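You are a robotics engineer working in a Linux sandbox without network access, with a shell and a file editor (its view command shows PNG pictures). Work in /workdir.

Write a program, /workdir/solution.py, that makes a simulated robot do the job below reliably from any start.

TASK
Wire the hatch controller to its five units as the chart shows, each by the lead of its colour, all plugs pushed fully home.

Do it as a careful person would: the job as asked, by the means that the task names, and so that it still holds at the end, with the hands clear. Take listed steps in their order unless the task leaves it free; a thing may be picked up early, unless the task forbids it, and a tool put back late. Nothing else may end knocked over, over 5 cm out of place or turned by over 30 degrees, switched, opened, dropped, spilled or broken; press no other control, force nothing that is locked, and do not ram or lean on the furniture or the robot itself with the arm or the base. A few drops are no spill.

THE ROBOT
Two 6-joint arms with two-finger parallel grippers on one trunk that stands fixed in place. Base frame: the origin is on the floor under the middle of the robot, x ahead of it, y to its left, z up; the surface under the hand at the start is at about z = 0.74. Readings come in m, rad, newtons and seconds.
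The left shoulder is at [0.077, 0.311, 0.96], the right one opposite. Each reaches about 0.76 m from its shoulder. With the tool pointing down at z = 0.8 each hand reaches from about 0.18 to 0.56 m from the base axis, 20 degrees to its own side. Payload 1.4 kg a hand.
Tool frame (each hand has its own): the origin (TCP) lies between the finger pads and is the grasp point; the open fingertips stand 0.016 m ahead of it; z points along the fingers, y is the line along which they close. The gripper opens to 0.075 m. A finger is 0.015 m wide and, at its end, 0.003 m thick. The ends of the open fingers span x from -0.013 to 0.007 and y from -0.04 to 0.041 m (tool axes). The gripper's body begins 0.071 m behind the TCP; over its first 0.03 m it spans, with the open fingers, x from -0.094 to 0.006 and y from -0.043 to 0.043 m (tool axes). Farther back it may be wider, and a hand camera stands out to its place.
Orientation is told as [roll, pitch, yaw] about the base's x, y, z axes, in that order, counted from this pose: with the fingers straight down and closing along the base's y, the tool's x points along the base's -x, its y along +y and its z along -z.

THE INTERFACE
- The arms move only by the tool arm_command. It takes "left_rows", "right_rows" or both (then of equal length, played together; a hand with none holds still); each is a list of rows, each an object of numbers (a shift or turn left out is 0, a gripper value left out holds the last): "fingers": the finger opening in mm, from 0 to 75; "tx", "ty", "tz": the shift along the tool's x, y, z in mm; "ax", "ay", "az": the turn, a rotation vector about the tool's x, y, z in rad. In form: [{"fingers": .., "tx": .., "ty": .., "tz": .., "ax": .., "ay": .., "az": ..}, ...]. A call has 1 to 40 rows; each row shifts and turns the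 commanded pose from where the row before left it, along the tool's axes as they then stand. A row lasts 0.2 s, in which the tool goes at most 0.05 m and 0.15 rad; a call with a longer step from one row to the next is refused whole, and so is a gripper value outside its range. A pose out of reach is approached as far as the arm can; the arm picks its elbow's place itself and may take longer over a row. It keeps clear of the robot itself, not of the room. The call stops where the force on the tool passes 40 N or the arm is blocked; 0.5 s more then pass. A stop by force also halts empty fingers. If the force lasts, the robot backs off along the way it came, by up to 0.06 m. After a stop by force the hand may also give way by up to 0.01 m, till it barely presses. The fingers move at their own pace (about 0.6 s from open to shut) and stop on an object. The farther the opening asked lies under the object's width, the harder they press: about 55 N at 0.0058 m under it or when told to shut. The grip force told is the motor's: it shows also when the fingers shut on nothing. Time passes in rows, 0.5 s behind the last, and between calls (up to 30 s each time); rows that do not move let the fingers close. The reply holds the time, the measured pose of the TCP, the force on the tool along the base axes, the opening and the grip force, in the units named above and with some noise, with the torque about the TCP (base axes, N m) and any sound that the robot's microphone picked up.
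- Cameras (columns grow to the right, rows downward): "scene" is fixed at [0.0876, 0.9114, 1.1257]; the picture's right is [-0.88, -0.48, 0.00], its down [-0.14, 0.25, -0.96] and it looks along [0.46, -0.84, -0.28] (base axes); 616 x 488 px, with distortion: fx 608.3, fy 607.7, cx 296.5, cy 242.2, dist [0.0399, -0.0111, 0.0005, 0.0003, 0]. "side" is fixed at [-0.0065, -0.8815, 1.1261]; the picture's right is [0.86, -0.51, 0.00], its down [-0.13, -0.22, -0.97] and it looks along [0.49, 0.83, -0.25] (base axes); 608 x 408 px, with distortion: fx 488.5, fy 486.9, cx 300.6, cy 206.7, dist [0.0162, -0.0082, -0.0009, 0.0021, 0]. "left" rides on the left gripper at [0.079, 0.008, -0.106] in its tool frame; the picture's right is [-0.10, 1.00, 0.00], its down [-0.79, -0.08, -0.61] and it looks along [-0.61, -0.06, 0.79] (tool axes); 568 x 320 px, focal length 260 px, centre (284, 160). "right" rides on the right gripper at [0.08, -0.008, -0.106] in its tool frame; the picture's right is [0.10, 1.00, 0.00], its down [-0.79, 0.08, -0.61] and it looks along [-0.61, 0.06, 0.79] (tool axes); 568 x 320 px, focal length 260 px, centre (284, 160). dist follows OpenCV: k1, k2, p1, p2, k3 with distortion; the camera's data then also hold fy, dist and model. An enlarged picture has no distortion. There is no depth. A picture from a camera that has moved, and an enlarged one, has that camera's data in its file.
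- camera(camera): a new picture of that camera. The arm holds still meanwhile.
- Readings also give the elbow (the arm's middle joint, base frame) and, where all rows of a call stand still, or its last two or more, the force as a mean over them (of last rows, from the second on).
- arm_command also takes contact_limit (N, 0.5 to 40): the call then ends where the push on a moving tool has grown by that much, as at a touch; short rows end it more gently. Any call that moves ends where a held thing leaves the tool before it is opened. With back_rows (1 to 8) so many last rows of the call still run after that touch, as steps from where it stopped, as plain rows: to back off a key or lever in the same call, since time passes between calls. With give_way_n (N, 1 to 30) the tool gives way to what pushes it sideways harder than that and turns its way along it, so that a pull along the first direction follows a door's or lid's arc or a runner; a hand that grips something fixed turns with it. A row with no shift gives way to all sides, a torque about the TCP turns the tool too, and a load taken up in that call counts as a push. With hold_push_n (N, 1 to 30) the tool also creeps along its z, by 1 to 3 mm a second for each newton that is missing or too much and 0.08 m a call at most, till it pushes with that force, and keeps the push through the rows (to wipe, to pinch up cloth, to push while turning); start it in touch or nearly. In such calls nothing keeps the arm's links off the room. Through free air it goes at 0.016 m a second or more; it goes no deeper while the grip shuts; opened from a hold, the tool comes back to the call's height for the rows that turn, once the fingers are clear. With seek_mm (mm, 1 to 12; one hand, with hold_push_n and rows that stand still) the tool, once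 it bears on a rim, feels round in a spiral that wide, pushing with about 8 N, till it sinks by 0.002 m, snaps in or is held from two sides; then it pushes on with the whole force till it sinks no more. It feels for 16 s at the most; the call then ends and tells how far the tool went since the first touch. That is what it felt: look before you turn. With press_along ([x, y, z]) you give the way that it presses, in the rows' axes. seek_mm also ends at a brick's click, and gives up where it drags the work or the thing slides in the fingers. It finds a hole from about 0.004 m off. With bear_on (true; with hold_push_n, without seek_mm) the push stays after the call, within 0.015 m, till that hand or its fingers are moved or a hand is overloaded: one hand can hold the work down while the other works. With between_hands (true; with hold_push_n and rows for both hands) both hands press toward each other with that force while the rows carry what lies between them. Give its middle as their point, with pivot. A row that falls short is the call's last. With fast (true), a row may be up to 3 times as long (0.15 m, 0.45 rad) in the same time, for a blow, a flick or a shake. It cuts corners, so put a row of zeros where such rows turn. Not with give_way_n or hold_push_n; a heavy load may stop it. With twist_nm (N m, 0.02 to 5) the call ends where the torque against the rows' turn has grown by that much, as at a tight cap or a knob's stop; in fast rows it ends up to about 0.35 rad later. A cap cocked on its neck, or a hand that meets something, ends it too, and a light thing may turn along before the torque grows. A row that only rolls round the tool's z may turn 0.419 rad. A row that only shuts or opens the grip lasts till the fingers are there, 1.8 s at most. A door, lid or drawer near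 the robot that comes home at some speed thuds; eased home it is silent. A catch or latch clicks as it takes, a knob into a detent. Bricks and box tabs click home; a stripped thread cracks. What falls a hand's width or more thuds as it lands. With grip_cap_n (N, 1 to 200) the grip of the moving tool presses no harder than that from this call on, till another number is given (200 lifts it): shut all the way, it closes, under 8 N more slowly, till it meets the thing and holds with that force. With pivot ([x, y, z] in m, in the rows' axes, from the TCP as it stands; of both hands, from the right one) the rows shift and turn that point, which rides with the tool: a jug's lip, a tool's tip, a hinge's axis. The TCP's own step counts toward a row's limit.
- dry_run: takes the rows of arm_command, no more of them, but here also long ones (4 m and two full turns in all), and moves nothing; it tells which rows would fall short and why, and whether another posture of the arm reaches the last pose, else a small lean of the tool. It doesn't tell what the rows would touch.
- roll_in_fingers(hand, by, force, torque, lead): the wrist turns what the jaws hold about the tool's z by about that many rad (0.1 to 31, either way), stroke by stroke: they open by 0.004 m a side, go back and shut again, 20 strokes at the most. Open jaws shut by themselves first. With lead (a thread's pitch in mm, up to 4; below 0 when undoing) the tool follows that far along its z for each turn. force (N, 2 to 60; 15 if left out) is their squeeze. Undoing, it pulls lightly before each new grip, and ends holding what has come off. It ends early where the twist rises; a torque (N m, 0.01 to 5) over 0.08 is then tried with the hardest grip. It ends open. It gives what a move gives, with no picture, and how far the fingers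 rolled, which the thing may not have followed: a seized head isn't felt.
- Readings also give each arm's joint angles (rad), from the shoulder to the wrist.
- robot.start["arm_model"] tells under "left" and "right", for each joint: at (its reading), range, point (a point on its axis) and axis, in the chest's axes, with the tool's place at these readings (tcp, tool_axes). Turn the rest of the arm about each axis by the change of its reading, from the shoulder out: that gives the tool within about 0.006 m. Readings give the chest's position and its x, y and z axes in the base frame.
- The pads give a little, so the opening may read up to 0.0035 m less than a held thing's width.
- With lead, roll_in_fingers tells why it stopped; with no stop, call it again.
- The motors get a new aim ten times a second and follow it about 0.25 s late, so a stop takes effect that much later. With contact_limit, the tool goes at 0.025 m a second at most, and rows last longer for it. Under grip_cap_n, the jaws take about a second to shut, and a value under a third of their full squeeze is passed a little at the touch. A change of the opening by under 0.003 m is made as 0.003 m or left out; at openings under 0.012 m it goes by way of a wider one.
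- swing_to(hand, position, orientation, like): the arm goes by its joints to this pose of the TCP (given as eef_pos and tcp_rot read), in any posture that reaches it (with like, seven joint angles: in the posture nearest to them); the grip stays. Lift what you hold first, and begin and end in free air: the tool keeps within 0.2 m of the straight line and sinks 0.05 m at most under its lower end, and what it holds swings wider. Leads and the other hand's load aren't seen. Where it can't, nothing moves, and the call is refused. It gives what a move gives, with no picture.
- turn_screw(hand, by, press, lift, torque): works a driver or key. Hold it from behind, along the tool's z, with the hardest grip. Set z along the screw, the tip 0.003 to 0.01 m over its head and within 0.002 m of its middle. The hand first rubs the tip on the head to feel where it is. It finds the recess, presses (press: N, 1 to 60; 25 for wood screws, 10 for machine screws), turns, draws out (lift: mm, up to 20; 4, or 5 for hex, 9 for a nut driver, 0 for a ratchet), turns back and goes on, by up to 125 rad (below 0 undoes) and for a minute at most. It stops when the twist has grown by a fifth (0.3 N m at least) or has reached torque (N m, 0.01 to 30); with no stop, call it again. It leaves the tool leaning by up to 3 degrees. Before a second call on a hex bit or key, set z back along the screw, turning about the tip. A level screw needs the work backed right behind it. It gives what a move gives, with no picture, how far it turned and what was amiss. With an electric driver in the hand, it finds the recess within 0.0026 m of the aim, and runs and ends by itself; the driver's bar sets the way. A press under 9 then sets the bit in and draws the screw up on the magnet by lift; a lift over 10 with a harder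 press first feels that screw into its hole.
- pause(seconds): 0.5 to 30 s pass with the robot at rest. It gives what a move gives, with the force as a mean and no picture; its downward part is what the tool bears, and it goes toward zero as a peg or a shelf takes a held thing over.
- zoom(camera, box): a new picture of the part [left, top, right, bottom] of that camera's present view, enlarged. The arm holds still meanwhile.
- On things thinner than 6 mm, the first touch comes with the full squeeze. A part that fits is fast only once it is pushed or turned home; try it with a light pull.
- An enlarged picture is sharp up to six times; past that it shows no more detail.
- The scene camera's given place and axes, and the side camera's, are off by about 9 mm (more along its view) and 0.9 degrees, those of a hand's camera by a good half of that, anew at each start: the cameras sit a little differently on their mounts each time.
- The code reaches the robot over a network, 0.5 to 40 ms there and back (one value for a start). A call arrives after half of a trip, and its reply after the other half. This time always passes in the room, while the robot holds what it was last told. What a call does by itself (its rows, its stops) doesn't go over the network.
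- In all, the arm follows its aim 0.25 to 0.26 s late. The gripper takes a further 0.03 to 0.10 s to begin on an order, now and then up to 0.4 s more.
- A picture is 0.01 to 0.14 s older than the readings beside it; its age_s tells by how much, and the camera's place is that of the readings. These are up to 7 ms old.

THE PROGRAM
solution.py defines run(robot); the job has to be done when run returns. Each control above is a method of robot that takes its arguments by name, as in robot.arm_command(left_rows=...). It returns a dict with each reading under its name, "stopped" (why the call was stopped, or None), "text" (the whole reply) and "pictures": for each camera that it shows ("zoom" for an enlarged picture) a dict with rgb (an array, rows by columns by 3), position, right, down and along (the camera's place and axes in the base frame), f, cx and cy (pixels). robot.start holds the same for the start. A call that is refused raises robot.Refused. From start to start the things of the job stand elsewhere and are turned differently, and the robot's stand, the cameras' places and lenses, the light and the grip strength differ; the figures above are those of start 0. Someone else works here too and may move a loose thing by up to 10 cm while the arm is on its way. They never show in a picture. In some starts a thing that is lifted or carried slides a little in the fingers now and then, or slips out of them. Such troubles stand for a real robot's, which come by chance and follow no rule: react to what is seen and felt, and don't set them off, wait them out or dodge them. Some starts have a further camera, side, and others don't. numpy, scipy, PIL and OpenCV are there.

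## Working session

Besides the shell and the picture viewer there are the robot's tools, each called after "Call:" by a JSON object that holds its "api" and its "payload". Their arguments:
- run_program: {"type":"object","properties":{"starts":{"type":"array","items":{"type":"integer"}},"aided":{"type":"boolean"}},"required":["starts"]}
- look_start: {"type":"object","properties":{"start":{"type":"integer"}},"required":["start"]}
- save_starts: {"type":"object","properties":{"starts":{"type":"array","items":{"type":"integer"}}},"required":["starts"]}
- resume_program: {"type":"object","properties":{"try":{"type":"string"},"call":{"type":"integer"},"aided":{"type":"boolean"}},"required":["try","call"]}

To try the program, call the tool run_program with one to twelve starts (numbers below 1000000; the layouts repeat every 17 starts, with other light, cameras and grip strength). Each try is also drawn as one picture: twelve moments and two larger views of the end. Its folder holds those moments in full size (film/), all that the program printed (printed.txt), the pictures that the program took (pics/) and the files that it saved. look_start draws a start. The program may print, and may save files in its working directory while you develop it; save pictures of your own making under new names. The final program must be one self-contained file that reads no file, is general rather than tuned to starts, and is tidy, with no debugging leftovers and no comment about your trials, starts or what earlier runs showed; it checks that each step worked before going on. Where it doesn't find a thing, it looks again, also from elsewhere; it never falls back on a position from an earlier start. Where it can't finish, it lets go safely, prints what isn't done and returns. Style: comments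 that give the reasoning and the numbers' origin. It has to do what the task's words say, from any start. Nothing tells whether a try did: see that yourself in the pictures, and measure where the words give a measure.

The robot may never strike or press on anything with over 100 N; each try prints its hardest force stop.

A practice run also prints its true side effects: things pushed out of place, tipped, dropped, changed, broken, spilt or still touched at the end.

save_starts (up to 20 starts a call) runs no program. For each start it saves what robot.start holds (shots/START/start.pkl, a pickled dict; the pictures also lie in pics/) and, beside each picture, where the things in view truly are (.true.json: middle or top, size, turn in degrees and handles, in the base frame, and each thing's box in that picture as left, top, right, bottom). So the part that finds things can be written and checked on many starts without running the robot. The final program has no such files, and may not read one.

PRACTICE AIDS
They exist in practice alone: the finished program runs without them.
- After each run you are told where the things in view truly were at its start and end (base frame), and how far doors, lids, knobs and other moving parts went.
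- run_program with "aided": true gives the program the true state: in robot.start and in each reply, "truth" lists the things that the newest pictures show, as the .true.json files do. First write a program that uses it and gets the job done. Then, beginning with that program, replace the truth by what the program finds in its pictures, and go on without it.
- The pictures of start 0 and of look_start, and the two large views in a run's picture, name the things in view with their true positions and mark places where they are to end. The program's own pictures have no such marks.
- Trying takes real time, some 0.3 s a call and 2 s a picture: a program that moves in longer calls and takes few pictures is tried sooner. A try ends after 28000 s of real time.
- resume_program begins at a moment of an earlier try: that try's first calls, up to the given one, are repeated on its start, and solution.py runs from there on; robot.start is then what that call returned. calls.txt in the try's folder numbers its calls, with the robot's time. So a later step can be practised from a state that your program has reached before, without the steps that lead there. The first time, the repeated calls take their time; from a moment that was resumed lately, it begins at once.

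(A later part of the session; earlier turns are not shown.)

View /workdir/view/a.png

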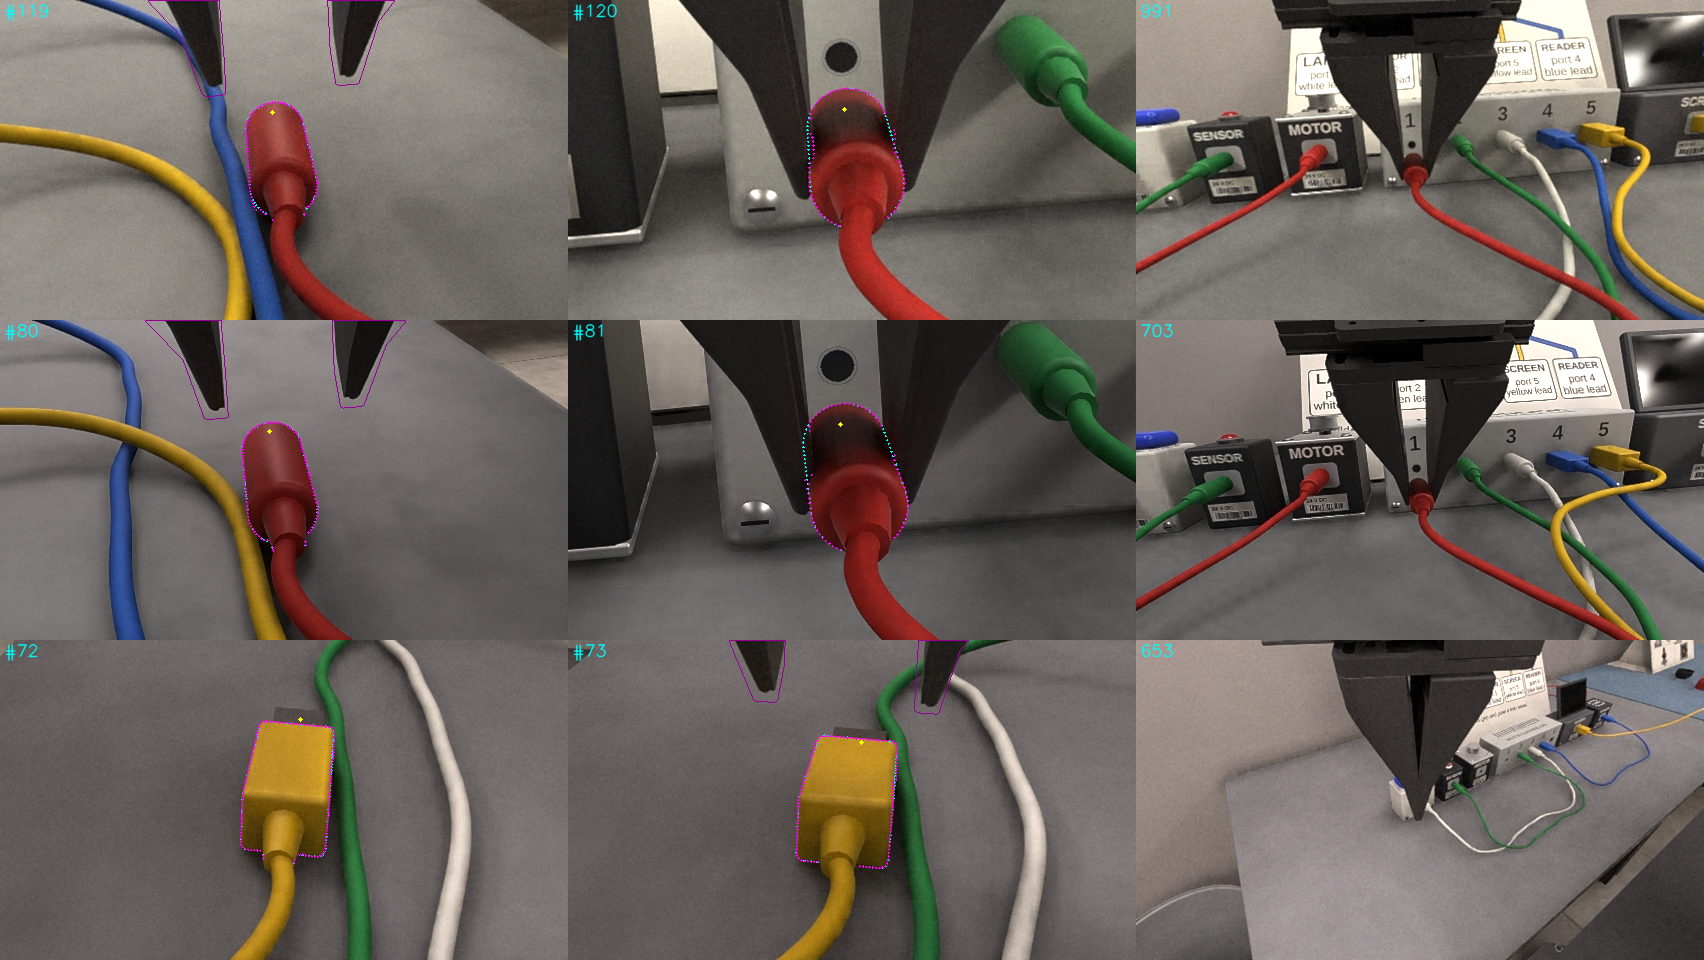

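```bash
cd /workdir && wc -l parts/*.py
```

```text
    17 parts/00_head.py
   190 parts/10_geometry.py
   144 parts/20_panel.py
   180 parts/30_calibration.py
    60 parts/35_fingers.py
   261 parts/40_plugs.py
    97 parts/45_table.py
   282 parts/50_arm.py
   196 parts/60_grip.py
   131 parts/70_plugging.py
   382 parts/80_job.py
  1940 total
```

```bash
cd /workdir && cat parts/00_head.py parts/50_arm.py
```

```text
"""Wire the hatch controller to its five units."""
from collections import namedtuple
from functools import cached_property
from itertools import product

import numpy as np
import cv2
from scipy.spatial.transform import Rotation

MM = 0.001
DEG = np.pi / 180
SIDES = ("left", "right")
UP = np.array([0.0, 0.0, 1.0])


class Hindered(Exception):
    """A step didn't work out. The job then clears the hands, looks again and tries anew."""


# ---------------------------------------------------------------- moving an arm

# A joint rests this far (rad) short of its aim, held by friction; measured by slow reversals.
FRICTION = np.array([4.5, 12, 11, 9, 7, 7]) * 1e-3
# The joints that gravity doesn't load have backlash: the link trails the motor's reading by this.
BACKLASH = np.array([0.14, 0, 0, 0, 0.06, 0]) * DEG
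STIFFNESS = np.array([80.0, 80, 80, 10, 10, 10])   # of the joints' control, N m per rad
# Longest step of a row (m). FAST leaves room under the limit of 0.05 for taking up the friction.
LONGEST, FAST, STEADY, SLOW = 0.046, 0.036, 0.02, 0.005
TURN_LEVER = 0.33   # m of step that count as 1 rad of turn: the ratio of a row's two limits
MOST_ROWS = 40
# The robot refuses to bring a hand into its stand, a block out to these x, |y| and z, or this near
# to its own upper arm. Both were mapped with dry runs, and hold about 10 mm to spare.
STAND, ELBOW_ROOM = np.array([0.175, 0.46, 0.86]), 60 * MM
OPEN_HAND = hand_points(75 * MM)


def tool_pose(position, yaw, tilt):
    """The tool with its fingers swung by tilt from straight down toward the heading yaw."""
    return pose(position, turn(yaw * UP) @ turn((0, -tilt, 0)) @ FINGERS_DOWN)


def tool_yaw(tool):
    return np.arctan2(-tool[..., 0, 1], tool[..., 1, 1])


def distance(start, goal):
    step = inverse(start) @ goal
    return max(norm(step[:3, 3]), TURN_LEVER * norm(turn_vector(step[:3, :3])))


def progress(rows):
    """The share of a move that is done after each row; it starts and ends softly."""
    pace = np.ones(max(int(rows + 2.6), 3))
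    pace[[0, -2, -1]] = 0.6, 0.6, 0.2
    return np.cumsum(pace) / pace.sum()


class Arm:
    """One arm. Poses and angles are true ones; q holds the joints' readings and aim their last command."""

    def __init__(self, robot, table, side, adrift):
        self.robot, self.table, self.cal, self.side = robot, table, table.cal, side
        self.chain = self.cal.chains[side]
        self.outward = np.sign(self.chain.points[0, 1])
        self.frame = Shot(robot.start["pictures"][side])
        self.adrift = adrift      # the sides whose command the robot has changed; shared by both arms
        self.lag = np.zeros(6)    # where the links stand in their backlash
        self.play = np.zeros(6)   # what the last look at the panel found beyond that
        self.sag = np.zeros(6)    # the middle of the friction band, learnt as the arm moves
        self.heard = ""
        self.read(robot.start)
        self.aim = self.q.copy()

    def read(self, reply):
        # The pose is told with more digits than the joint angles, so it refines them.
        axes = Rotation.from_euler("xyz", reply[self.side + "_tcp_rot"]).as_matrix() @ FINGERS_DOWN
        rounded = np.array(reply[self.side + "_joint angles"])[Chain.JOINTS]
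        self.q = self.chain.solve(pose(reply[self.side + "_eef_pos"], axes), rounded)[0]
        self.opening = reply[self.side + "_gripper_width"]
        self.heard += str(reply.get("heard", ""))

    @property
    def angles(self):
        return self.q + self.lag + self.play + self.cal.joint_errors(self.side, self.q)

    @property
    def tool(self):
        return self.chain.forward(self.angles)

    @property
    def camera(self):
        return self.tool @ self.cal.mount(self.side)

    @property
    def offsets(self):
        return self.cal.arm_values(self.side)[:6]

    def limits(self, spare):
        return self.chain.low + self.offsets + spare, self.chain.high + self.offsets - spare

    def slack(self, tools):
        """For many poses at once, what is left to the nearest joint limit (rad); 0.1 m of reach count as 1 rad."""
        angles, unused = self.chain.postures(tools)
        low, high = self.limits(0)
        camera = tools[..., :3, :3] @ CAMERA_CORNERS.T + tools[..., :3, 3:]
        # The robot minds its stand by its own readings, which may be 25 mm off; reach has the last word.
        off_stand = (np.abs(camera) - STAND[:, None]).max(axis=-2).min(axis=-1) + 25 * MM
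        off_table = camera[..., 2, :].min(axis=-1) - self.cal.table + 8 * MM
        return np.minimum(np.minimum(angles - low, high - angles).min(axis=-1),
                          np.min([unused, off_stand, off_table], axis=0) / 0.1)

    def roll(self, tool):
        """How far the hand is rolled from the arm's plane, anticlockwise as seen from the wrist."""
        return self.chain.postures(tool)[0][5] * self.outward

    def room_to_robot(self, angles):
        tool, pivots, _ = self.chain.links(angles - self.offsets)
        points = carry(tool, OPEN_HAND)
        limb = np.vstack([np.linspace(pivots[0] - 0.1 * UP, pivots[1], 6), np.linspace(pivots[1], pivots[2], 10)])
        return min((np.abs(points) - STAND).max(axis=1).min(), norm(points[:, None] - limb).min() - ELBOW_ROOM)

    def reach(self, tool, spare=0.06):
        """The angles for a tool pose, with spare rad to the end of every joint's range; or None."""
        if self.slack(tool) < spare:
            return None
        angles = self.chain.solve(tool, self.chain.postures(tool)[0])[0]
        return angles if self.room_to_robot(angles) > (spare - 0.1) * 0.1 else None

    def clearance(self, tools, opening):
        points = hand_points(opening)
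        return self.table.clearance(np.array([carry(tool, points) for tool in tools])).min()

    def plan(self, goals, step):
        """Angles, row by row, through the goals: the TCP goes straight and the joints turn it evenly."""
        path = [self.angles]
        for goal in goals:
            first, last = path[-1], self.reach(goal)
            if last is None:
                raise Hindered("a pose is out of reach")
            start = self.chain.forward(first)
            for share in progress(max(distance(start, goal), 0.2 * np.abs(last - first).max()) / step):
                angles = first + share * (last - first)
                tool = self.chain.forward(angles)
                tool[:3, 3] = start[:3, 3] + share * (goal - start)[:3, 3]
                path.append(self.chain.solve(tool, angles, self.limits(0.05))[0])

    def aims_along(self, path):
        """Aims that lead each joint by its friction, on the side to which it is going."""
        lead, band, aims = self.aim - self.sag - self.q - self.lag, FRICTION + BACKLASH, []
        for before, angles in zip(path, path[1:]):
            lead = np.clip(lead + 3 * (angles - before), np.minimum(lead, -band), np.maximum(lead, band))
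            lead = np.where(np.abs(angles - before) > 0.005, np.clip(lead, -band, band), lead)
            aims.append(angles - self.cal.joint_errors(self.side, angles) - self.play + self.sag + lead)
        return aims

    def within_rows(self, aims):
        """The aims, with more put between those that lie farther apart than a row can go."""
        spaced = []
        for before, after in zip([self.aim, *aims], aims):
            count = int(distance(self.chain.forward(before), self.chain.forward(after)) / LONGEST) + 1
            spaced += list(np.linspace(before, after, count + 1)[1:])
        return spaced

    def anchor(self):
        """After a stop the commanded pose is unknown; a swing to where the tool is makes it known again."""
        if self.side not in self.adrift:
            return
        self.adrift.remove(self.side)
        self.read(self.robot.pause(seconds=0.5))
        self.aim, tool = self.q.copy(), self.chain.forward(self.q)
        turned = Rotation.from_matrix(tool[:3, :3] @ FINGERS_DOWN).as_euler("xyz")
        try:
            self.read(self.robot.swing_to(hand=self.side, position=tool[:3, 3].tolist(), orientation=turned.tolist()))
        except self.robot.Refused:
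            pass   # then the measured pose is the best guess of the command

    def send(self, aims, fingers=None):
        """Rows count from the last commanded pose, so any aims can be told as rows."""
        self.anchor()
        aims = self.within_rows(aims)
        for first in range(0, len(aims), MOST_ROWS):
            part = np.array([self.aim, *aims[first:first + MOST_ROWS]])
            tools, rows = [self.chain.forward(aim) for aim in part], []
            for before, after in zip(tools, tools[1:]):
                step = inverse(before) @ after
                values = np.r_[step[:3, 3] / MM, turn_vector(step[:3, :3])].tolist()
                rows.append(dict(zip(("tx", "ty", "tz", "ax", "ay", "az"), values)))
            if fingers is not None:
                rows[0]["fingers"] = fingers / MM
            try:
                reply = self.robot.arm_command(**{self.side + "_rows": rows})
            except self.robot.Refused as refusal:
                raise Hindered(f"the robot refuses a move: {refusal}") from refusal
            motor, self.aim = self.q, part[-1]
            self.read(reply)
            # Replay the motors' way through friction and backlash, to know where the links now are.
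            for aim in part - self.sag:
                moved = np.clip(motor, aim - FRICTION, aim + FRICTION)
                moved = np.where(np.abs(moved - self.q) > 2 * FRICTION, moved, motor)
                self.lag, motor = np.clip(self.lag - (moved - motor), -BACKLASH, BACKLASH), moved
            self.lag = np.clip(self.lag - (self.q - motor), -BACKLASH, BACKLASH)
            if reply["stopped"] or "out of reach" in reply["text"]:
                self.adrift.update(SIDES)
                raise Hindered(reply["stopped"] or "the arm fell short")

    def follow(self, path, fingers=None, touching=False):
        self.send(self.aims_along(path), fingers)
        if not touching:
            last = path[-1] - path[-4]
            off = self.aim - self.q - np.sign(last) * FRICTION - self.sag
            self.sag += np.where(np.abs(last) > FRICTION, 0.4 * np.clip(off, -FRICTION, FRICTION), 0)

    def move(self, *goals, step=FAST, fingers=None, touching=False):
        self.anchor()
        self.follow(self.plan(goals, step), fingers, touching)

    def travel(self, *goals, step=FAST, fingers=None):
        """As move, but by way of the lowest height at which the hand clears the obstacles."""
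        self.anchor()
        start, opening = self.tool, max(self.opening, fingers or 0)
        room = min(12 * MM, self.clearance([start, goals[-1]], opening) - 3 * MM)
        own_room = min(self.room_to_robot(self.angles), 0) - 5 * MM
        for height in self.cal.table + np.array([0, 0.09, 0.13, 0.18]):
            way = [raised(tool, max(height - tool[2, 3], 0)) for tool in (start, *goals)]
            path = self.plan(way[int(start[2, 3] >= height):] + [goals[-1]] * int(goals[-1][2, 3] < height), step)
            if (self.clearance(map(self.chain.forward, path), opening) > room
                    and min(map(self.room_to_robot, path)) > own_room):
                return self.follow(path, fingers)
        raise Hindered("there is no free way")

    def set_fingers(self, opening):
        self.anchor()
        self.send([self.aim], opening)

    def relax(self):
        """Aim at where the arm is, so that it presses on nothing."""
        self.anchor()
        self.send([self.q + self.sag])

    def strained(self, goal, point, force):
        """The aim at which the joints hold the tool at goal while it pushes with a force at a point."""
        angles = self.chain.solve(goal, self.angles)[0]
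        _, pivots, axes = self.chain.links(angles)
        return angles - self.angles + self.q + self.sag + np.cross(axes, point - pivots) @ force / STIFFNESS

    def look(self, whole=True):
        look = Look(self.side, self.q + self.lag, self.opening)
        look.play = self.play.copy()
        if whole:
            look.shots.append(Shot(self.robot.camera(camera=self.side)["pictures"][self.side]))
        return look

    def crop(self, look, middle, times):
        """Add an enlarged picture round a pixel of the whole one to a look."""
        size = self.frame.size / times
        corner = np.clip(middle - size / 2, 0, self.frame.size - size)
        reply = self.robot.zoom(camera=self.side, box=np.r_[corner, corner + size].tolist())
        look.shots.append(Shot(reply["pictures"]["zoom"]))
        return look.shots[-1]

    def enlarge(self, look, point, times):
        return self.crop(look, self.frame.pixels(carry(inverse(self.cal.camera(look)), point)), times)

    def look_at_panel(self):
        """A look with the nearest socket in view enlarged."""
        look = self.look()
        sockets = np.array([self.cal.socket(name)[:3, 3] for name in SOCKETS])
        sockets = sockets[self.frame.shows(self.frame.pixels(carry(inverse(self.camera), sockets)), 10)]
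        if len(sockets):
            self.enlarge(look, sockets[norm(sockets - self.tool[:3, 3]).argmin()], 2.2)
        return look

    def learn(self, look):
        """Take a look of the unloaded arm into the calibration; tells how many marks held."""
        count = self.cal.add(look) or self.cal.add(look, 15.0)
        self.play, look.shots = look.play.copy(), []
        return count

    def measure_fingertips(self):
        """Tie the camera to the fingers. It needs a plain ground behind them; tells whether it held."""
        mount, points, rays = self.cal.mount(self.side), [], []
        for opening in (60 * MM, 32 * MM):   # wide enough not to take one finger for the other
            self.set_fingers(opening)
            for way in (-1, 1):
                points.append(FINGERTIP * (1, way, 1) + (0, way * self.opening / 2, 0))
                shot = self.enlarge(self.look(False), carry(self.tool, points[-1] - (5 * MM, 0, 5 * MM)), 5)
                rays.append(find_fingertip(shot, mount, points[-1]))
                if rays[-1] is None:
                    return False
        # Four rays fix the camera's three shifts with room to spare, so a false tip shows as a misfit.
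        found = np.array(points), np.array(rays), np.full(4, 0.2 * MM / norm(mount[:3, 3]))
        miss, by_point = ray_residuals(mount, *found, 1e3)
        jac = by_point.reshape(-1, 3)
        if np.abs(miss - jac @ np.linalg.lstsq(jac, miss, rcond=None)[0]).max() > 3:
            return False
        self.cal.fingertips[self.side] = found
        self.cal.fit((30, 5, 2))
        return True
```

```bash
cd /workdir && cat parts/60_grip.py
```

```text
# ---------------------------------------------------------------- taking up and laying down a plug

PAD = np.array([1.0, 0, 12.5]) * MM   # where a fingertip that is down on the table meets a grip's side
# The fingers lean toward the nose by tilt, or toward the cable if backward, and meet the grip back
# from its face. They may come askew, to swing the camera clear of a box; the plug turns as they shut.
Hold = namedtuple("Hold", "backward tilt back skew")
SKEWS = np.array([0, 12, -12, 24, -24, 36, -36, 48, -48]) * DEG
# To plug in, the fingers must lean and keep back far enough to pass under the boxes' upper edges.
PLUGGING_HOLDS = [[Hold(False, tilt * DEG, back * MM, skew) for back in (16, 19, 22, 14) for tilt in (35, 39, 31)]
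                  for skew in SKEWS]
MOVING_HOLDS = [[Hold(backward, tilt * DEG, back * MM, skew) for back in (14, 19, 9, 23, 5)]
                for skew in SKEWS for tilt in (10, 0, 20, 28, -12, 35, 41, -24) for backward in (False, True)]
HOVER = 50 * MM     # over a plug, from where the hand camera sees it between the fingers
LEEWAY = 5 * MM     # between each open finger and the grip
CARRY = 60 * MM     # over the table: above the plugs that are home, yet no height to fall from
SPARE = 0.12        # rad that a plan keeps to the joints' limits, for what a closer look will change


def holding(plug, hold, shut=True):
    """The tool's pose in the plug's frame; the fingers end 0.5 mm over the plug's underside."""
    tool = tool_pose((0, 0, 0), np.pi * hold.backward + (0 if shut else hold.skew), hold.tilt)
    lowest = carry(tool, np.array([(6, 0, 17), (-1, 0, 17)]) * MM)[:, 2].min()
    return pose((-hold.back, 0, 0.5 * MM - plug.height / 2) - np.r_[carry(tool, PAD)[:2], lowest]) @ tool


def opening_for(plug, hold):
    return plug.width + 2 * LEEWAY + (plug.grip + 8 * MM) * abs(np.sin(hold.skew))


def cable_in_the_way(table, plug, place, back):
    """The share of the ground on which the fingers come down and shut that a cable covers, high or low."""
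    beside = [[(x * MM - back, way * (plug.width / 2 + y * MM), z + 2.5 * MM)
               for x in range(-6, 7, 2) for y in (3, 5, 7, 9) for way in (-1, 1)]
              for z in (-plug.height / 2, plug.height / 2)]
    return table.cables(carry(place, beside), PLUGS).mean(axis=1).max()


def first_possible(arm, tools, opening, spare):
    """The index of the first of the tool poses that the arm can come down to from straight above, or None."""
    for i in np.flatnonzero(np.minimum(arm.slack(tools), arm.slack(raised(tools, CARRY))) > spare):
        way = [raised(tools[i], height) for height in np.linspace(0, CARRY, 5)]
        if (all(arm.reach(tool, spare) is not None for tool in (way[0], way[-1]))
                and arm.clearance(way, opening) > 40 * MM * spare):
            return i
    return None


def choose_hold(arm, plug, place, holds, spare=SPARE):
    tools = place @ np.array([holding(plug, hold, False) for hold in holds])
    first = first_possible(arm, tools, opening_for(plug, holds[0]), spare)
    return None if first is None else holds[first]


def look_closely(arm, plug, expected):
    """Where a plug lies, by the camera of the hand over it. Its roll is left out: the fingers undo that."""
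    table, look, spot = arm.table, arm.look_at_panel(), carry(expected, plug.middle)
    arm.learn(look)
    view = table.view(look, arm.enlarge(look, spot, 3))
    place, share, count = fit_plug(plug, expected, view, LYING, (5, 3, 2, 1, 0.6))
    trace("close", plug.colour, round(share, 2), count, six(inverse(expected) @ place), view=view, plug=plug, place=place)
    if share < 0.85 or count < 50:
        spots = [spot] + [other for other in thick_spots(view, plug) if 8 * MM < norm(other - spot) < 35 * MM]
        fits = [(place, share)] * (share > 0.55 and count > 50) + [recognise(view, plug, other, LYING) for other in spots]
        place, _ = max(fits, key=lambda fit: fit[1])
    table.views.append(view)
    if place is None:
        table.sightings.clear()
        table.phantoms.append(spot)
        raise Hindered(f"the {plug.colour} plug isn't where it seemed to be")
    table.sightings = {plug.colour: place}
    return unrolled(place)


def come_down(arm, goal, place):
    """Lower the open fingers round the grip of the plug at a place; tells whether they got there.

    A joint that sticks leaves the hand some millimetres off. Then it comes down anew, aiming off the other way.
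    """
    aim, allowed = goal, np.array([3, 2.5, 2]) * MM
    for attempts_left in (2, 1, 0):
        arm.move(aim, step=SLOW, touching=True)
        error = (arm.tool - goal)[:3, 3]
        trace("down", error @ place[:3, :3] / MM)
        worst = np.max(np.abs(error @ place[:3, :3]) / allowed)
        if worst < 1 or worst > 3 or not attempts_left:   # over 3, a finger stands on something
            return worst < 1.7
        aim = pose(-0.6 * error) @ aim
        arm.move(raised(aim, HOVER / 4), step=SLOW)


def take(arm, plug, place, holds):
    """Shut the fingers on a plug's grip, where the least cable is; gives its pose in the tool's frame."""
    hold = choose_hold(arm, plug, place, holds) or holds[0]
    opening = opening_for(plug, hold)
    arm.travel(raised(place @ holding(plug, hold, False), HOVER), fingers=opening)
    for _ in range(3):
        first = look_closely(arm, plug, place)
        cable = {back: cable_in_the_way(arm.table, plug, first, back) for back in {hold.back for hold in holds}}
        hold = choose_hold(arm, plug, first, sorted(holds, key=lambda h: round(cable[h.back], 1)), 0.08)
        if hold is None:
            break
        trace("hold", show(hold), {round(b / MM): round(float(c), 2) for b, c in sorted(cable.items())})
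        relative = holding(plug, hold, False)
        arm.travel(raised(first @ relative, HOVER / 2), step=STEADY)
        place = look_closely(arm, plug, first)
        goal = place @ relative
        if norm((first - place)[:3, 3]) < LEEWAY:
            if come_down(arm, goal, place):
                arm.table.sightings.clear()
                arm.relax()
                arm.set_fingers(0)
                trace("width", (arm.opening - plug.width) / MM)
                if has_grip(arm, plug):
                    held = inverse(holding(plug, hold))   # the fingers have centred the plug and turned it their way
                    held[[0, 2], 3] += (inverse(arm.tool) @ goal)[[0, 2], 3]
                    return held
                arm.set_fingers(opening)
            holds = [other for other in holds if other.back != hold.back]
        arm.move(raised(arm.tool, HOVER - (arm.tool - goal)[2, 3]), step=STEADY)
    raise Hindered(f"the fingers get no clean hold of the {plug.colour} plug")


def has_grip(arm, plug):
    """The pads give by up to 3.5 mm; a cable alone reads 5 mm at most, one beside the grip 3 mm more than it."""
    return any(-3.5 * MM < arm.opening - size < 0.8 * MM for size in (plug.width, plug.height))


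def held_on_its_side(arm, plug):
    """Whether the fingers, whose pads mostly give 1 mm, span a flat plug's height rather than its width."""
    return not plug.round and arm.opening + MM < (plug.width + plug.height) / 2


def lift(arm):
    if arm.tool[2, 3] < arm.cal.table + CARRY - 5 * MM:
        arm.move(raised(arm.tool, arm.cal.table + CARRY - arm.tool[2, 3]), step=STEADY)


def bring(arm, plug, held, goal):
    """Carry the held plug to over a goal."""
    lift(arm)
    arm.travel(raised(goal, arm.cal.table + CARRY - goal[2, 3]) @ inverse(held), step=0.028)
    if not has_grip(arm, plug):
        raise Hindered(f"the {plug.colour} plug has slipped out")


def lay_down(arm, plug, held, goal):
    bring(arm, plug, held, goal)
    arm.learn(arm.look_at_panel())
    tool, opening = goal @ inverse(held), arm.opening + 2 * LEEWAY
    lowest = min(goal[2, 3] - plug.height / 2, carry(tool, hand_points(opening))[:, 2].min())
    tool = raised(tool, arm.cal.table + MM - lowest)
    arm.move(raised(tool, 10 * MM), tool, step=STEADY, touching=True)
    arm.set_fingers(opening)
    if abs(goal[2, 1]) > 0.5:   # a plug that is tipped out lies on the lower finger till that is drawn away
        arm.move(pose(30 * MM * goal[:3, 2]) @ tool)


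# A cable droops from about 80 mm behind a held plug's face, and reaches 0.44 m from there to the
# other plug. Held 0.39 m high, it leaves that plug on the table, where it can't swing, and draws it
# along only 0.15 m behind, so that it cuts no corner and climbs over other cables.
DROOP, TOW_HEIGHT, TRAIL = 80 * MM, 0.39, 0.15
TOW_LANE = 0.19   # before the fronts; the table ends at 0.24 to 0.28


def aloft(arm, held, point, roll):
    """The tool pose that holds the cable as near to a point as it can, pitched as little as the wrist needs."""
    base = arm.chain.points[0]
    radius = norm((point - base)[:2])
    for nudge, pitch in product(sorted(np.arange(-0.2, 0.21, 0.02), key=abs), np.arange(0, 91, 6) * DEG):
        target = position = point + (point - base) * (1, 1, 0) * nudge / radius
        for _ in range(4):
            tool = (level_pose(position, np.arctan2(*(position - base)[1::-1]))
                    @ pose(axes=turn((0, -pitch, 0))) @ tool_pose((0, 0, 0), roll, 0))
            position = position + target - carry(tool @ held, (-DROOP, 0, 0))
        if norm((tool[:3, 3] - base)[:2]) > 0.17 and arm.reach(tool, SPARE) is not None:
            return tool
    raise Hindered("the arm can't hold the lead high enough")


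def tow(arm, held, mate, goal):
    """Draw the held plug's mate round the end of the row and along its front, to a lead's length from the goal."""
    table = arm.table
    (depth, _), (right, goal_right) = table.across([mate[:3, 3], goal[:3, 3]])
    way, beside = np.sign(right), ROW_END + 60 * MM
    first_roll, last_roll = arm.roll(arm.tool), arm.roll(goal @ inverse(held))
    corners = [(*table.across(arm.tool[:3, 3]), TOW_HEIGHT - 0.05, first_roll)]
    if abs(right) < beside:
        corners.append((depth + 0.04, way * (beside + TRAIL), TOW_HEIGHT, first_roll))
    lane = np.linspace(way * (beside + 0.06), goal_right + way * 0.25, 4)
    corners += [(TOW_LANE, along, TOW_HEIGHT, np.clip(last_roll, -1.3, 1.3)) for along in lane]
    # It comes down over the lane, so that the slack falls away from the row.
    corners.append((TOW_LANE, goal_right + way * 0.06, 0.14, last_roll))
    lift(arm)
    arm.travel(*[aloft(arm, held, table.spot(*corner), roll) for *corner, roll in corners], step=0.028)
```

```bash
cd /workdir && cat parts/70_plugging.py parts/45_table.py
```

```text
# ---------------------------------------------------------------- plugging in

# Doubt of a held plug's pose: the fingers fix its side position, yaw and roll, but it can slide and pitch.
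HELD = (1.5 * MM, 0.5 * MM, 0.8 * MM, 0.6 * DEG, 3.5 * DEG, 1.2 * DEG)
# Doubt of the pose of a plug in a socket: only its depth is open.
SEATED = (5 * MM, 0.3 * MM, 0.2 * MM, 0.6 * DEG, 0.6 * DEG, 0.6 * DEG)
# Pushes (N): one that only seats the nose, one that drives it some way in if it has found the hole,
# and those that send it home. Push fits need up to 24 N; the arm stops at a reading of 40 N.
TOUCH, PROBE, HOME_PUSHES = 5, 13, (24, 28)
HOME = 1.5 * MM   # twice the error of a plug's depth as it is seen


def measure_held(arm, plug, held):
    """The plug's pose in the tool's frame, by sight. It may have slid or pitched between the pads."""
    look, expected, pad = arm.look(False), arm.tool @ held, carry(inverse(held), PAD)
    shot = arm.enlarge(look, carry(expected, plug.middle), 4)
    view = View(shot, arm.camera, np.zeros(shot.grey.shape, np.uint8), arm.cal.table)
    slides = [pose(pad + (along * MM, 0, down * MM), turn((0, pitch * DEG, 0))) @ pose(-pad)
              for pitch, along, down in product((0, -16, 16), (0, -5, 5), (0, -3))]
    fits = [fit_plug(plug, expected @ slide, view, HELD, edge_test=any_contrast) for slide in slides]
    slid, contrast, _ = max(fits, key=lambda fit: fit[1])
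    place, share, count = fit_plug(plug, expected, view, HELD)
    other = fit_plug(plug, slid, view, HELD, (1, 0.6))
    if contrast > 1.1 * fits[0][1] and other[1] > 1.1 * share:   # either test alone is misled by the fingers' shadow
        place, share, count = other
    trace("held", plug.colour, six(inverse(expected) @ place), round(share, 2), count, arm.opening / MM, view=view, plug=plug, place=place, tool=arm.tool, held=held, opening=arm.opening)
    return inverse(arm.tool) @ place


def nose_offset(arm, plug, held, name):
    """Where the tip of the held plug is in the socket's frame, by sight of the panel."""
    look = arm.look_at_panel()
    if not arm.cal.place(look):
        raise Hindered(f"the surroundings of {name} are not to be seen")
    return carry(inverse(arm.cal.socket(name)) @ arm.cal.tool(look) @ held, (plug.nose, 0, 0))


def push(arm, name, force, advance):
    """Push along the socket's axis, following the plug by advance, and ease off.

    The joints are springs, so a force is commanded as the aims that it would take.
    """
    socket, start = arm.cal.socket(name), arm.tool
    rising = np.linspace(0, 1, 7)[1:]
    course = [(share, TOUCH + (force - TOUCH) * share) for share in rising] + [(1, force)] * 2
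    course += [(1, force + (TOUCH - force) * share) for share in rising[1::2]]
    try:
        arm.send([arm.strained(pose(socket[:3, 0] * advance * share) @ start, socket[:3, 3], socket[:3, 0] * load)
                  for share, load in course])
    except Hindered:   # a hard push on a plug that is home can count as blocked; what follows checks on it
        arm.anchor()


def enter(arm, plug, held, name):
    """Bring the nose into the hole; gives the plug's pose in the hand and how deep the nose is."""
    def facing(gap):
        return arm.cal.socket(name) @ pose((-plug.nose - gap, *(offset - drift))) @ inverse(held)

    offset, drift = np.zeros((2, 2))
    arm.move(facing(30 * MM), step=STEADY)
    # The holes take a nose from about 1 mm off, and the arm comes in within 0.7 mm on average. So if
    # the nose meets the front, the same aim is tried again before its neighbours.
    for offset in np.array([(0, 0)] * 3 + [(0, 1.5), (0, -1.5), (1.2, 0), (-1.2, 0), (0, 3)]) * MM:
        arm.learn(arm.look_at_panel())
        held = measure_held(arm, plug, held)
        if arm.clearance([facing(-plug.nose)], arm.opening) < 0:
            raise Hindered(f"the {plug.colour} plug has slid too far in the fingers")
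        # A slow, steady approach keeps every joint sliding; small corrections would stick and jump.
        arm.move(facing(12 * MM), step=SLOW)
        arm.learn(arm.look_at_panel())
        arm.move(facing(3 * MM), step=SLOW)
        before = nose_offset(arm, plug, held, name)
        arm.move(facing(-5 * MM), step=SLOW, touching=True)
        socket = arm.cal.socket(name)
        arm.send([arm.strained(arm.tool, socket[:3, 3], socket[:3, 0] * TOUCH)])
        touched = nose_offset(arm, plug, held, name)
        push(arm, name, PROBE, 2 * MM)
        probed = nose_offset(arm, plug, held, name)
        trace("enter", name, (offset - drift) / MM, before / MM, touched / MM, probed / MM, arm.heard)
        if probed[0] > 4.5 * MM or probed[0] > max(touched[0] + 1.3 * MM, 1.5 * MM):
            return held, probed[0]
        drift += 0.35 * (before[1:] - offset)
        arm.move(pose(-10 * MM * socket[:3, 0]) @ arm.tool, facing(24 * MM), step=0.01)
    raise Hindered(f"the {plug.colour} plug doesn't go into {name}")


def seated_depth(arm, look, plug, name):
    """How far the plug in a socket stands out from home, or None if no plug is seen there."""
    socket = arm.cal.socket(name)
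    middle = carry(socket, plug.middle)
    shot = arm.enlarge(look, middle, min(norm(arm.camera[:3, 3] - middle) / 0.04, 6))
    view = arm.table.view(look, shot, blocks=[])
    place, share, count = fit_plug(plug, socket, view, SEATED, (5, 3, 2, 1, 0.6))
    trace("seated", name, six(inverse(socket) @ place), round(share, 2), count, view=view, plug=plug, place=place)
    return -(inverse(socket) @ place)[0, 3] if share > 0.35 and count > 30 else None


def latched(arm):
    return arm.heard.rfind("snap") > arm.heard.rfind("pop")


def plug_in(arm, plug, held, name):
    """Push the held plug home, let go of it and see that it stays; if it stands out, take it and push again."""
    bring(arm, plug, held, arm.cal.socket(name) @ pose((-plug.nose - 30 * MM, 0, 0)))
    arm.heard = ""
    held, depth = enter(arm, plug, held, name)
    for _ in range(2):
        for force in HOME_PUSHES:
            push(arm, name, force, max(plug.nose - depth, 0))
            if latched(arm):
                break
            depth = nose_offset(arm, plug, held, name)[0]
            trace("NOSNAP", force, (depth - plug.nose) / MM, arm.heard)
        arm.relax()
        if not latched(arm) and depth < plug.nose - HOME:
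            raise Hindered(f"the {plug.colour} plug sticks in {name}")
        arm.set_fingers(plug.width + 2 * LEEWAY)
        arm.move(pose((-3 * MM, 0, HOVER)) @ arm.tool, step=STEADY)
        look = arm.look_at_panel()
        arm.learn(look)
        short = seated_depth(arm, look, plug, name)
        if short is None:
            break
        if short < HOME:
            return arm.table.home.add(name)
        arm.heard, depth = "", plug.nose - short
        arm.move(arm.cal.socket(name) @ pose((-short, 0, 0)) @ inverse(held), step=SLOW)
        arm.set_fingers(0)
    raise Hindered(f"the {plug.colour} plug isn't home in {name}")


# ---------------------------------------------------------------- what is on the table

# The equipment as blocks, in mm: from and to what u, from and to how far behind the fronts, height.
BOXES = [(-334, -266, 0, 50, 74), (-330, -270, 8, 40, 88),     # lamp and its lens
         (-244, -200, 0, 44, 72),                              # sensor
         (-179, -121, 0, 58, 70), (-162, -138, 17, 41, 84),    # motor and its shaft
         (-101, 101, 0, 70, 72),                               # controller
         (121, 239, 0, 50, 68), (121, 239, 30, 60, 138),       # screen and its display
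         (261, 329, 0, 58, 68)]                                # reader
ROW_END = 334 * MM
# The chart (mm): a board that leans back by 30 degrees, on a base that is somewhat deeper.
CHART_WIDTH, CHART_HEIGHT, CHART_LEAN, CHART_BASE = 420, 265, 153, 193


class Table:
    """The obstacles, the plugs that are home, and the views taken since a lead was last moved."""

    def __init__(self, calibration):
        self.cal = calibration
        self.chart = 0, 100   # u of its middle, and how far its foot is behind the fronts (mm)
        self.home = set()
        self.views = []
        self.sightings = {}   # by colour, the pose of a plug that a hand has looked at closely but not moved
        self.phantoms = []    # spots at which a close look found no plug after all

    def across(self, points):
        """How far points lie before the fronts, and to the right of port 3."""
        local = carry(inverse(self.cal.panel), points)
        return -local[..., 0], -local[..., 1]

    def spot(self, depth, right, height=0.0):
        depth, right = np.broadcast_arrays(depth, right)
        return carry(self.cal.panel, np.stack([-depth, -right, np.full(depth.shape, height - SOCKET_HEIGHT)], -1))

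    def blocks(self):
        """Lowest and highest corners, in the panel's frame, of the equipment and of stairs round the chart."""
        middle, foot = self.chart   # it may be turned a little, which moves its corners by up to 20 mm
        stairs = [(middle - CHART_WIDTH / 2, middle + CHART_WIDTH / 2, foot - 20 + CHART_LEAN * i / 8,
                   foot + 20 + CHART_BASE, CHART_HEIGHT * (i + 1) / 8) for i in range(8)]
        return [np.array([(near, -right, 0), (far, -left, top)]) * MM - SOCKET_HEIGHT * UP
                for left, right, near, far, top in BOXES + stairs]

    def plugged(self):
        """Blocks round the plugs that are home and the stiff first piece of their cables."""
        return [on_front(SOCKETS[name][0], 0) + np.array([(-48, -9, -8), (0, 9, 8)]) * MM for name in self.home]

    def clearance(self, points):
        """How far each point is from the nearest obstacle."""
        local = carry(inverse(self.cal.panel), points)
        return np.min([box_distance(local - (low + high) / 2, (high - low) / 2, 0)
                       for low, high in self.blocks() + self.plugged()], axis=0)

    def view(self, look, shot, blocks=None):
        """A view in which the gripper and the blocks are marked as hidden; by default all obstacles."""
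        camera = self.cal.camera(look)
        hidden, panel = np.zeros(shot.grey.shape, np.uint8), inverse(camera) @ self.cal.panel
        for block in self.blocks() + self.plugged() if blocks is None else blocks:
            points = carry(panel, list(product(*np.linspace(*block, 5).T)))
            if (points[:, 2] > 0.02).any():
                fill_outline(hidden, shot.pixels(points[points[:, 2] > 0.02]))
        hidden = cv2.dilate(hidden, disc(shot.f * 0.008)) | gripper_mask(shot, self.cal.mount(look.side), look.opening)
        return View(shot, camera, hidden, self.cal.table)

    def cables(self, points, colours):
        """Which points have a lead of these colours in every view that shows them."""
        shown, empty = np.zeros(points.shape[:-1], bool), np.zeros(points.shape[:-1], bool)
        for view in self.views:
            pixels = view.pixels(points)
            mask = np.any([view.leads[colour] for colour in colours], axis=0).astype(np.uint8)
            mask = cv2.dilate(mask, disc(view.shot.f * 0.012))   # two views agree to about 0.3 degrees
            shown |= view.clear(pixels)
            empty |= view.clear(pixels) & (view.pick(mask, pixels) == 0)
        return shown & ~empty

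    def find_chart(self, pictures):
        """The chart's sides are two steps in brightness its width apart, on which views from all sides agree."""
        views = [self.view(look, shot, self.blocks()[:len(BOXES)]) for look, shot in pictures]
        step, scores = 3, []
        u, share = np.meshgrid(np.arange(-390, 391, step), np.linspace(0.1, 0.9, 40))
        for foot in range(80, 151, 10):
            points = self.spot(-(foot + CHART_LEAN * share) * MM, u * MM) + share[..., None] * CHART_HEIGHT * MM * UP
            rise = np.zeros(u.shape[1] - 2)
            for view in views:
                pixels = view.pixels(points)
                light, clear = np.log(sample(view.shot.grey, pixels) + 10), view.clear(pixels)
                rise += np.sum(np.clip(light[:, 2:] - light[:, :-2], -0.4, 0.4) * (clear[:, 2:] & clear[:, :-2]), axis=0)
            rise, apart = np.convolve(rise, np.hanning(9), "same"), CHART_WIDTH // step
            both = rise[:-apart] - rise[apart:]
            scores.append((both.max(), u[0, 1 + both.argmax()] + CHART_WIDTH / 2, foot))
        self.chart = max(scores)[1:]
        trace("chart", self.chart, max(scores)[0])

    def under_chart(self, point):
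        depth, right = np.array(self.across(point)) / MM
        return abs(right - self.chart[0]) < CHART_WIDTH / 2 and -depth > self.chart[1]
```

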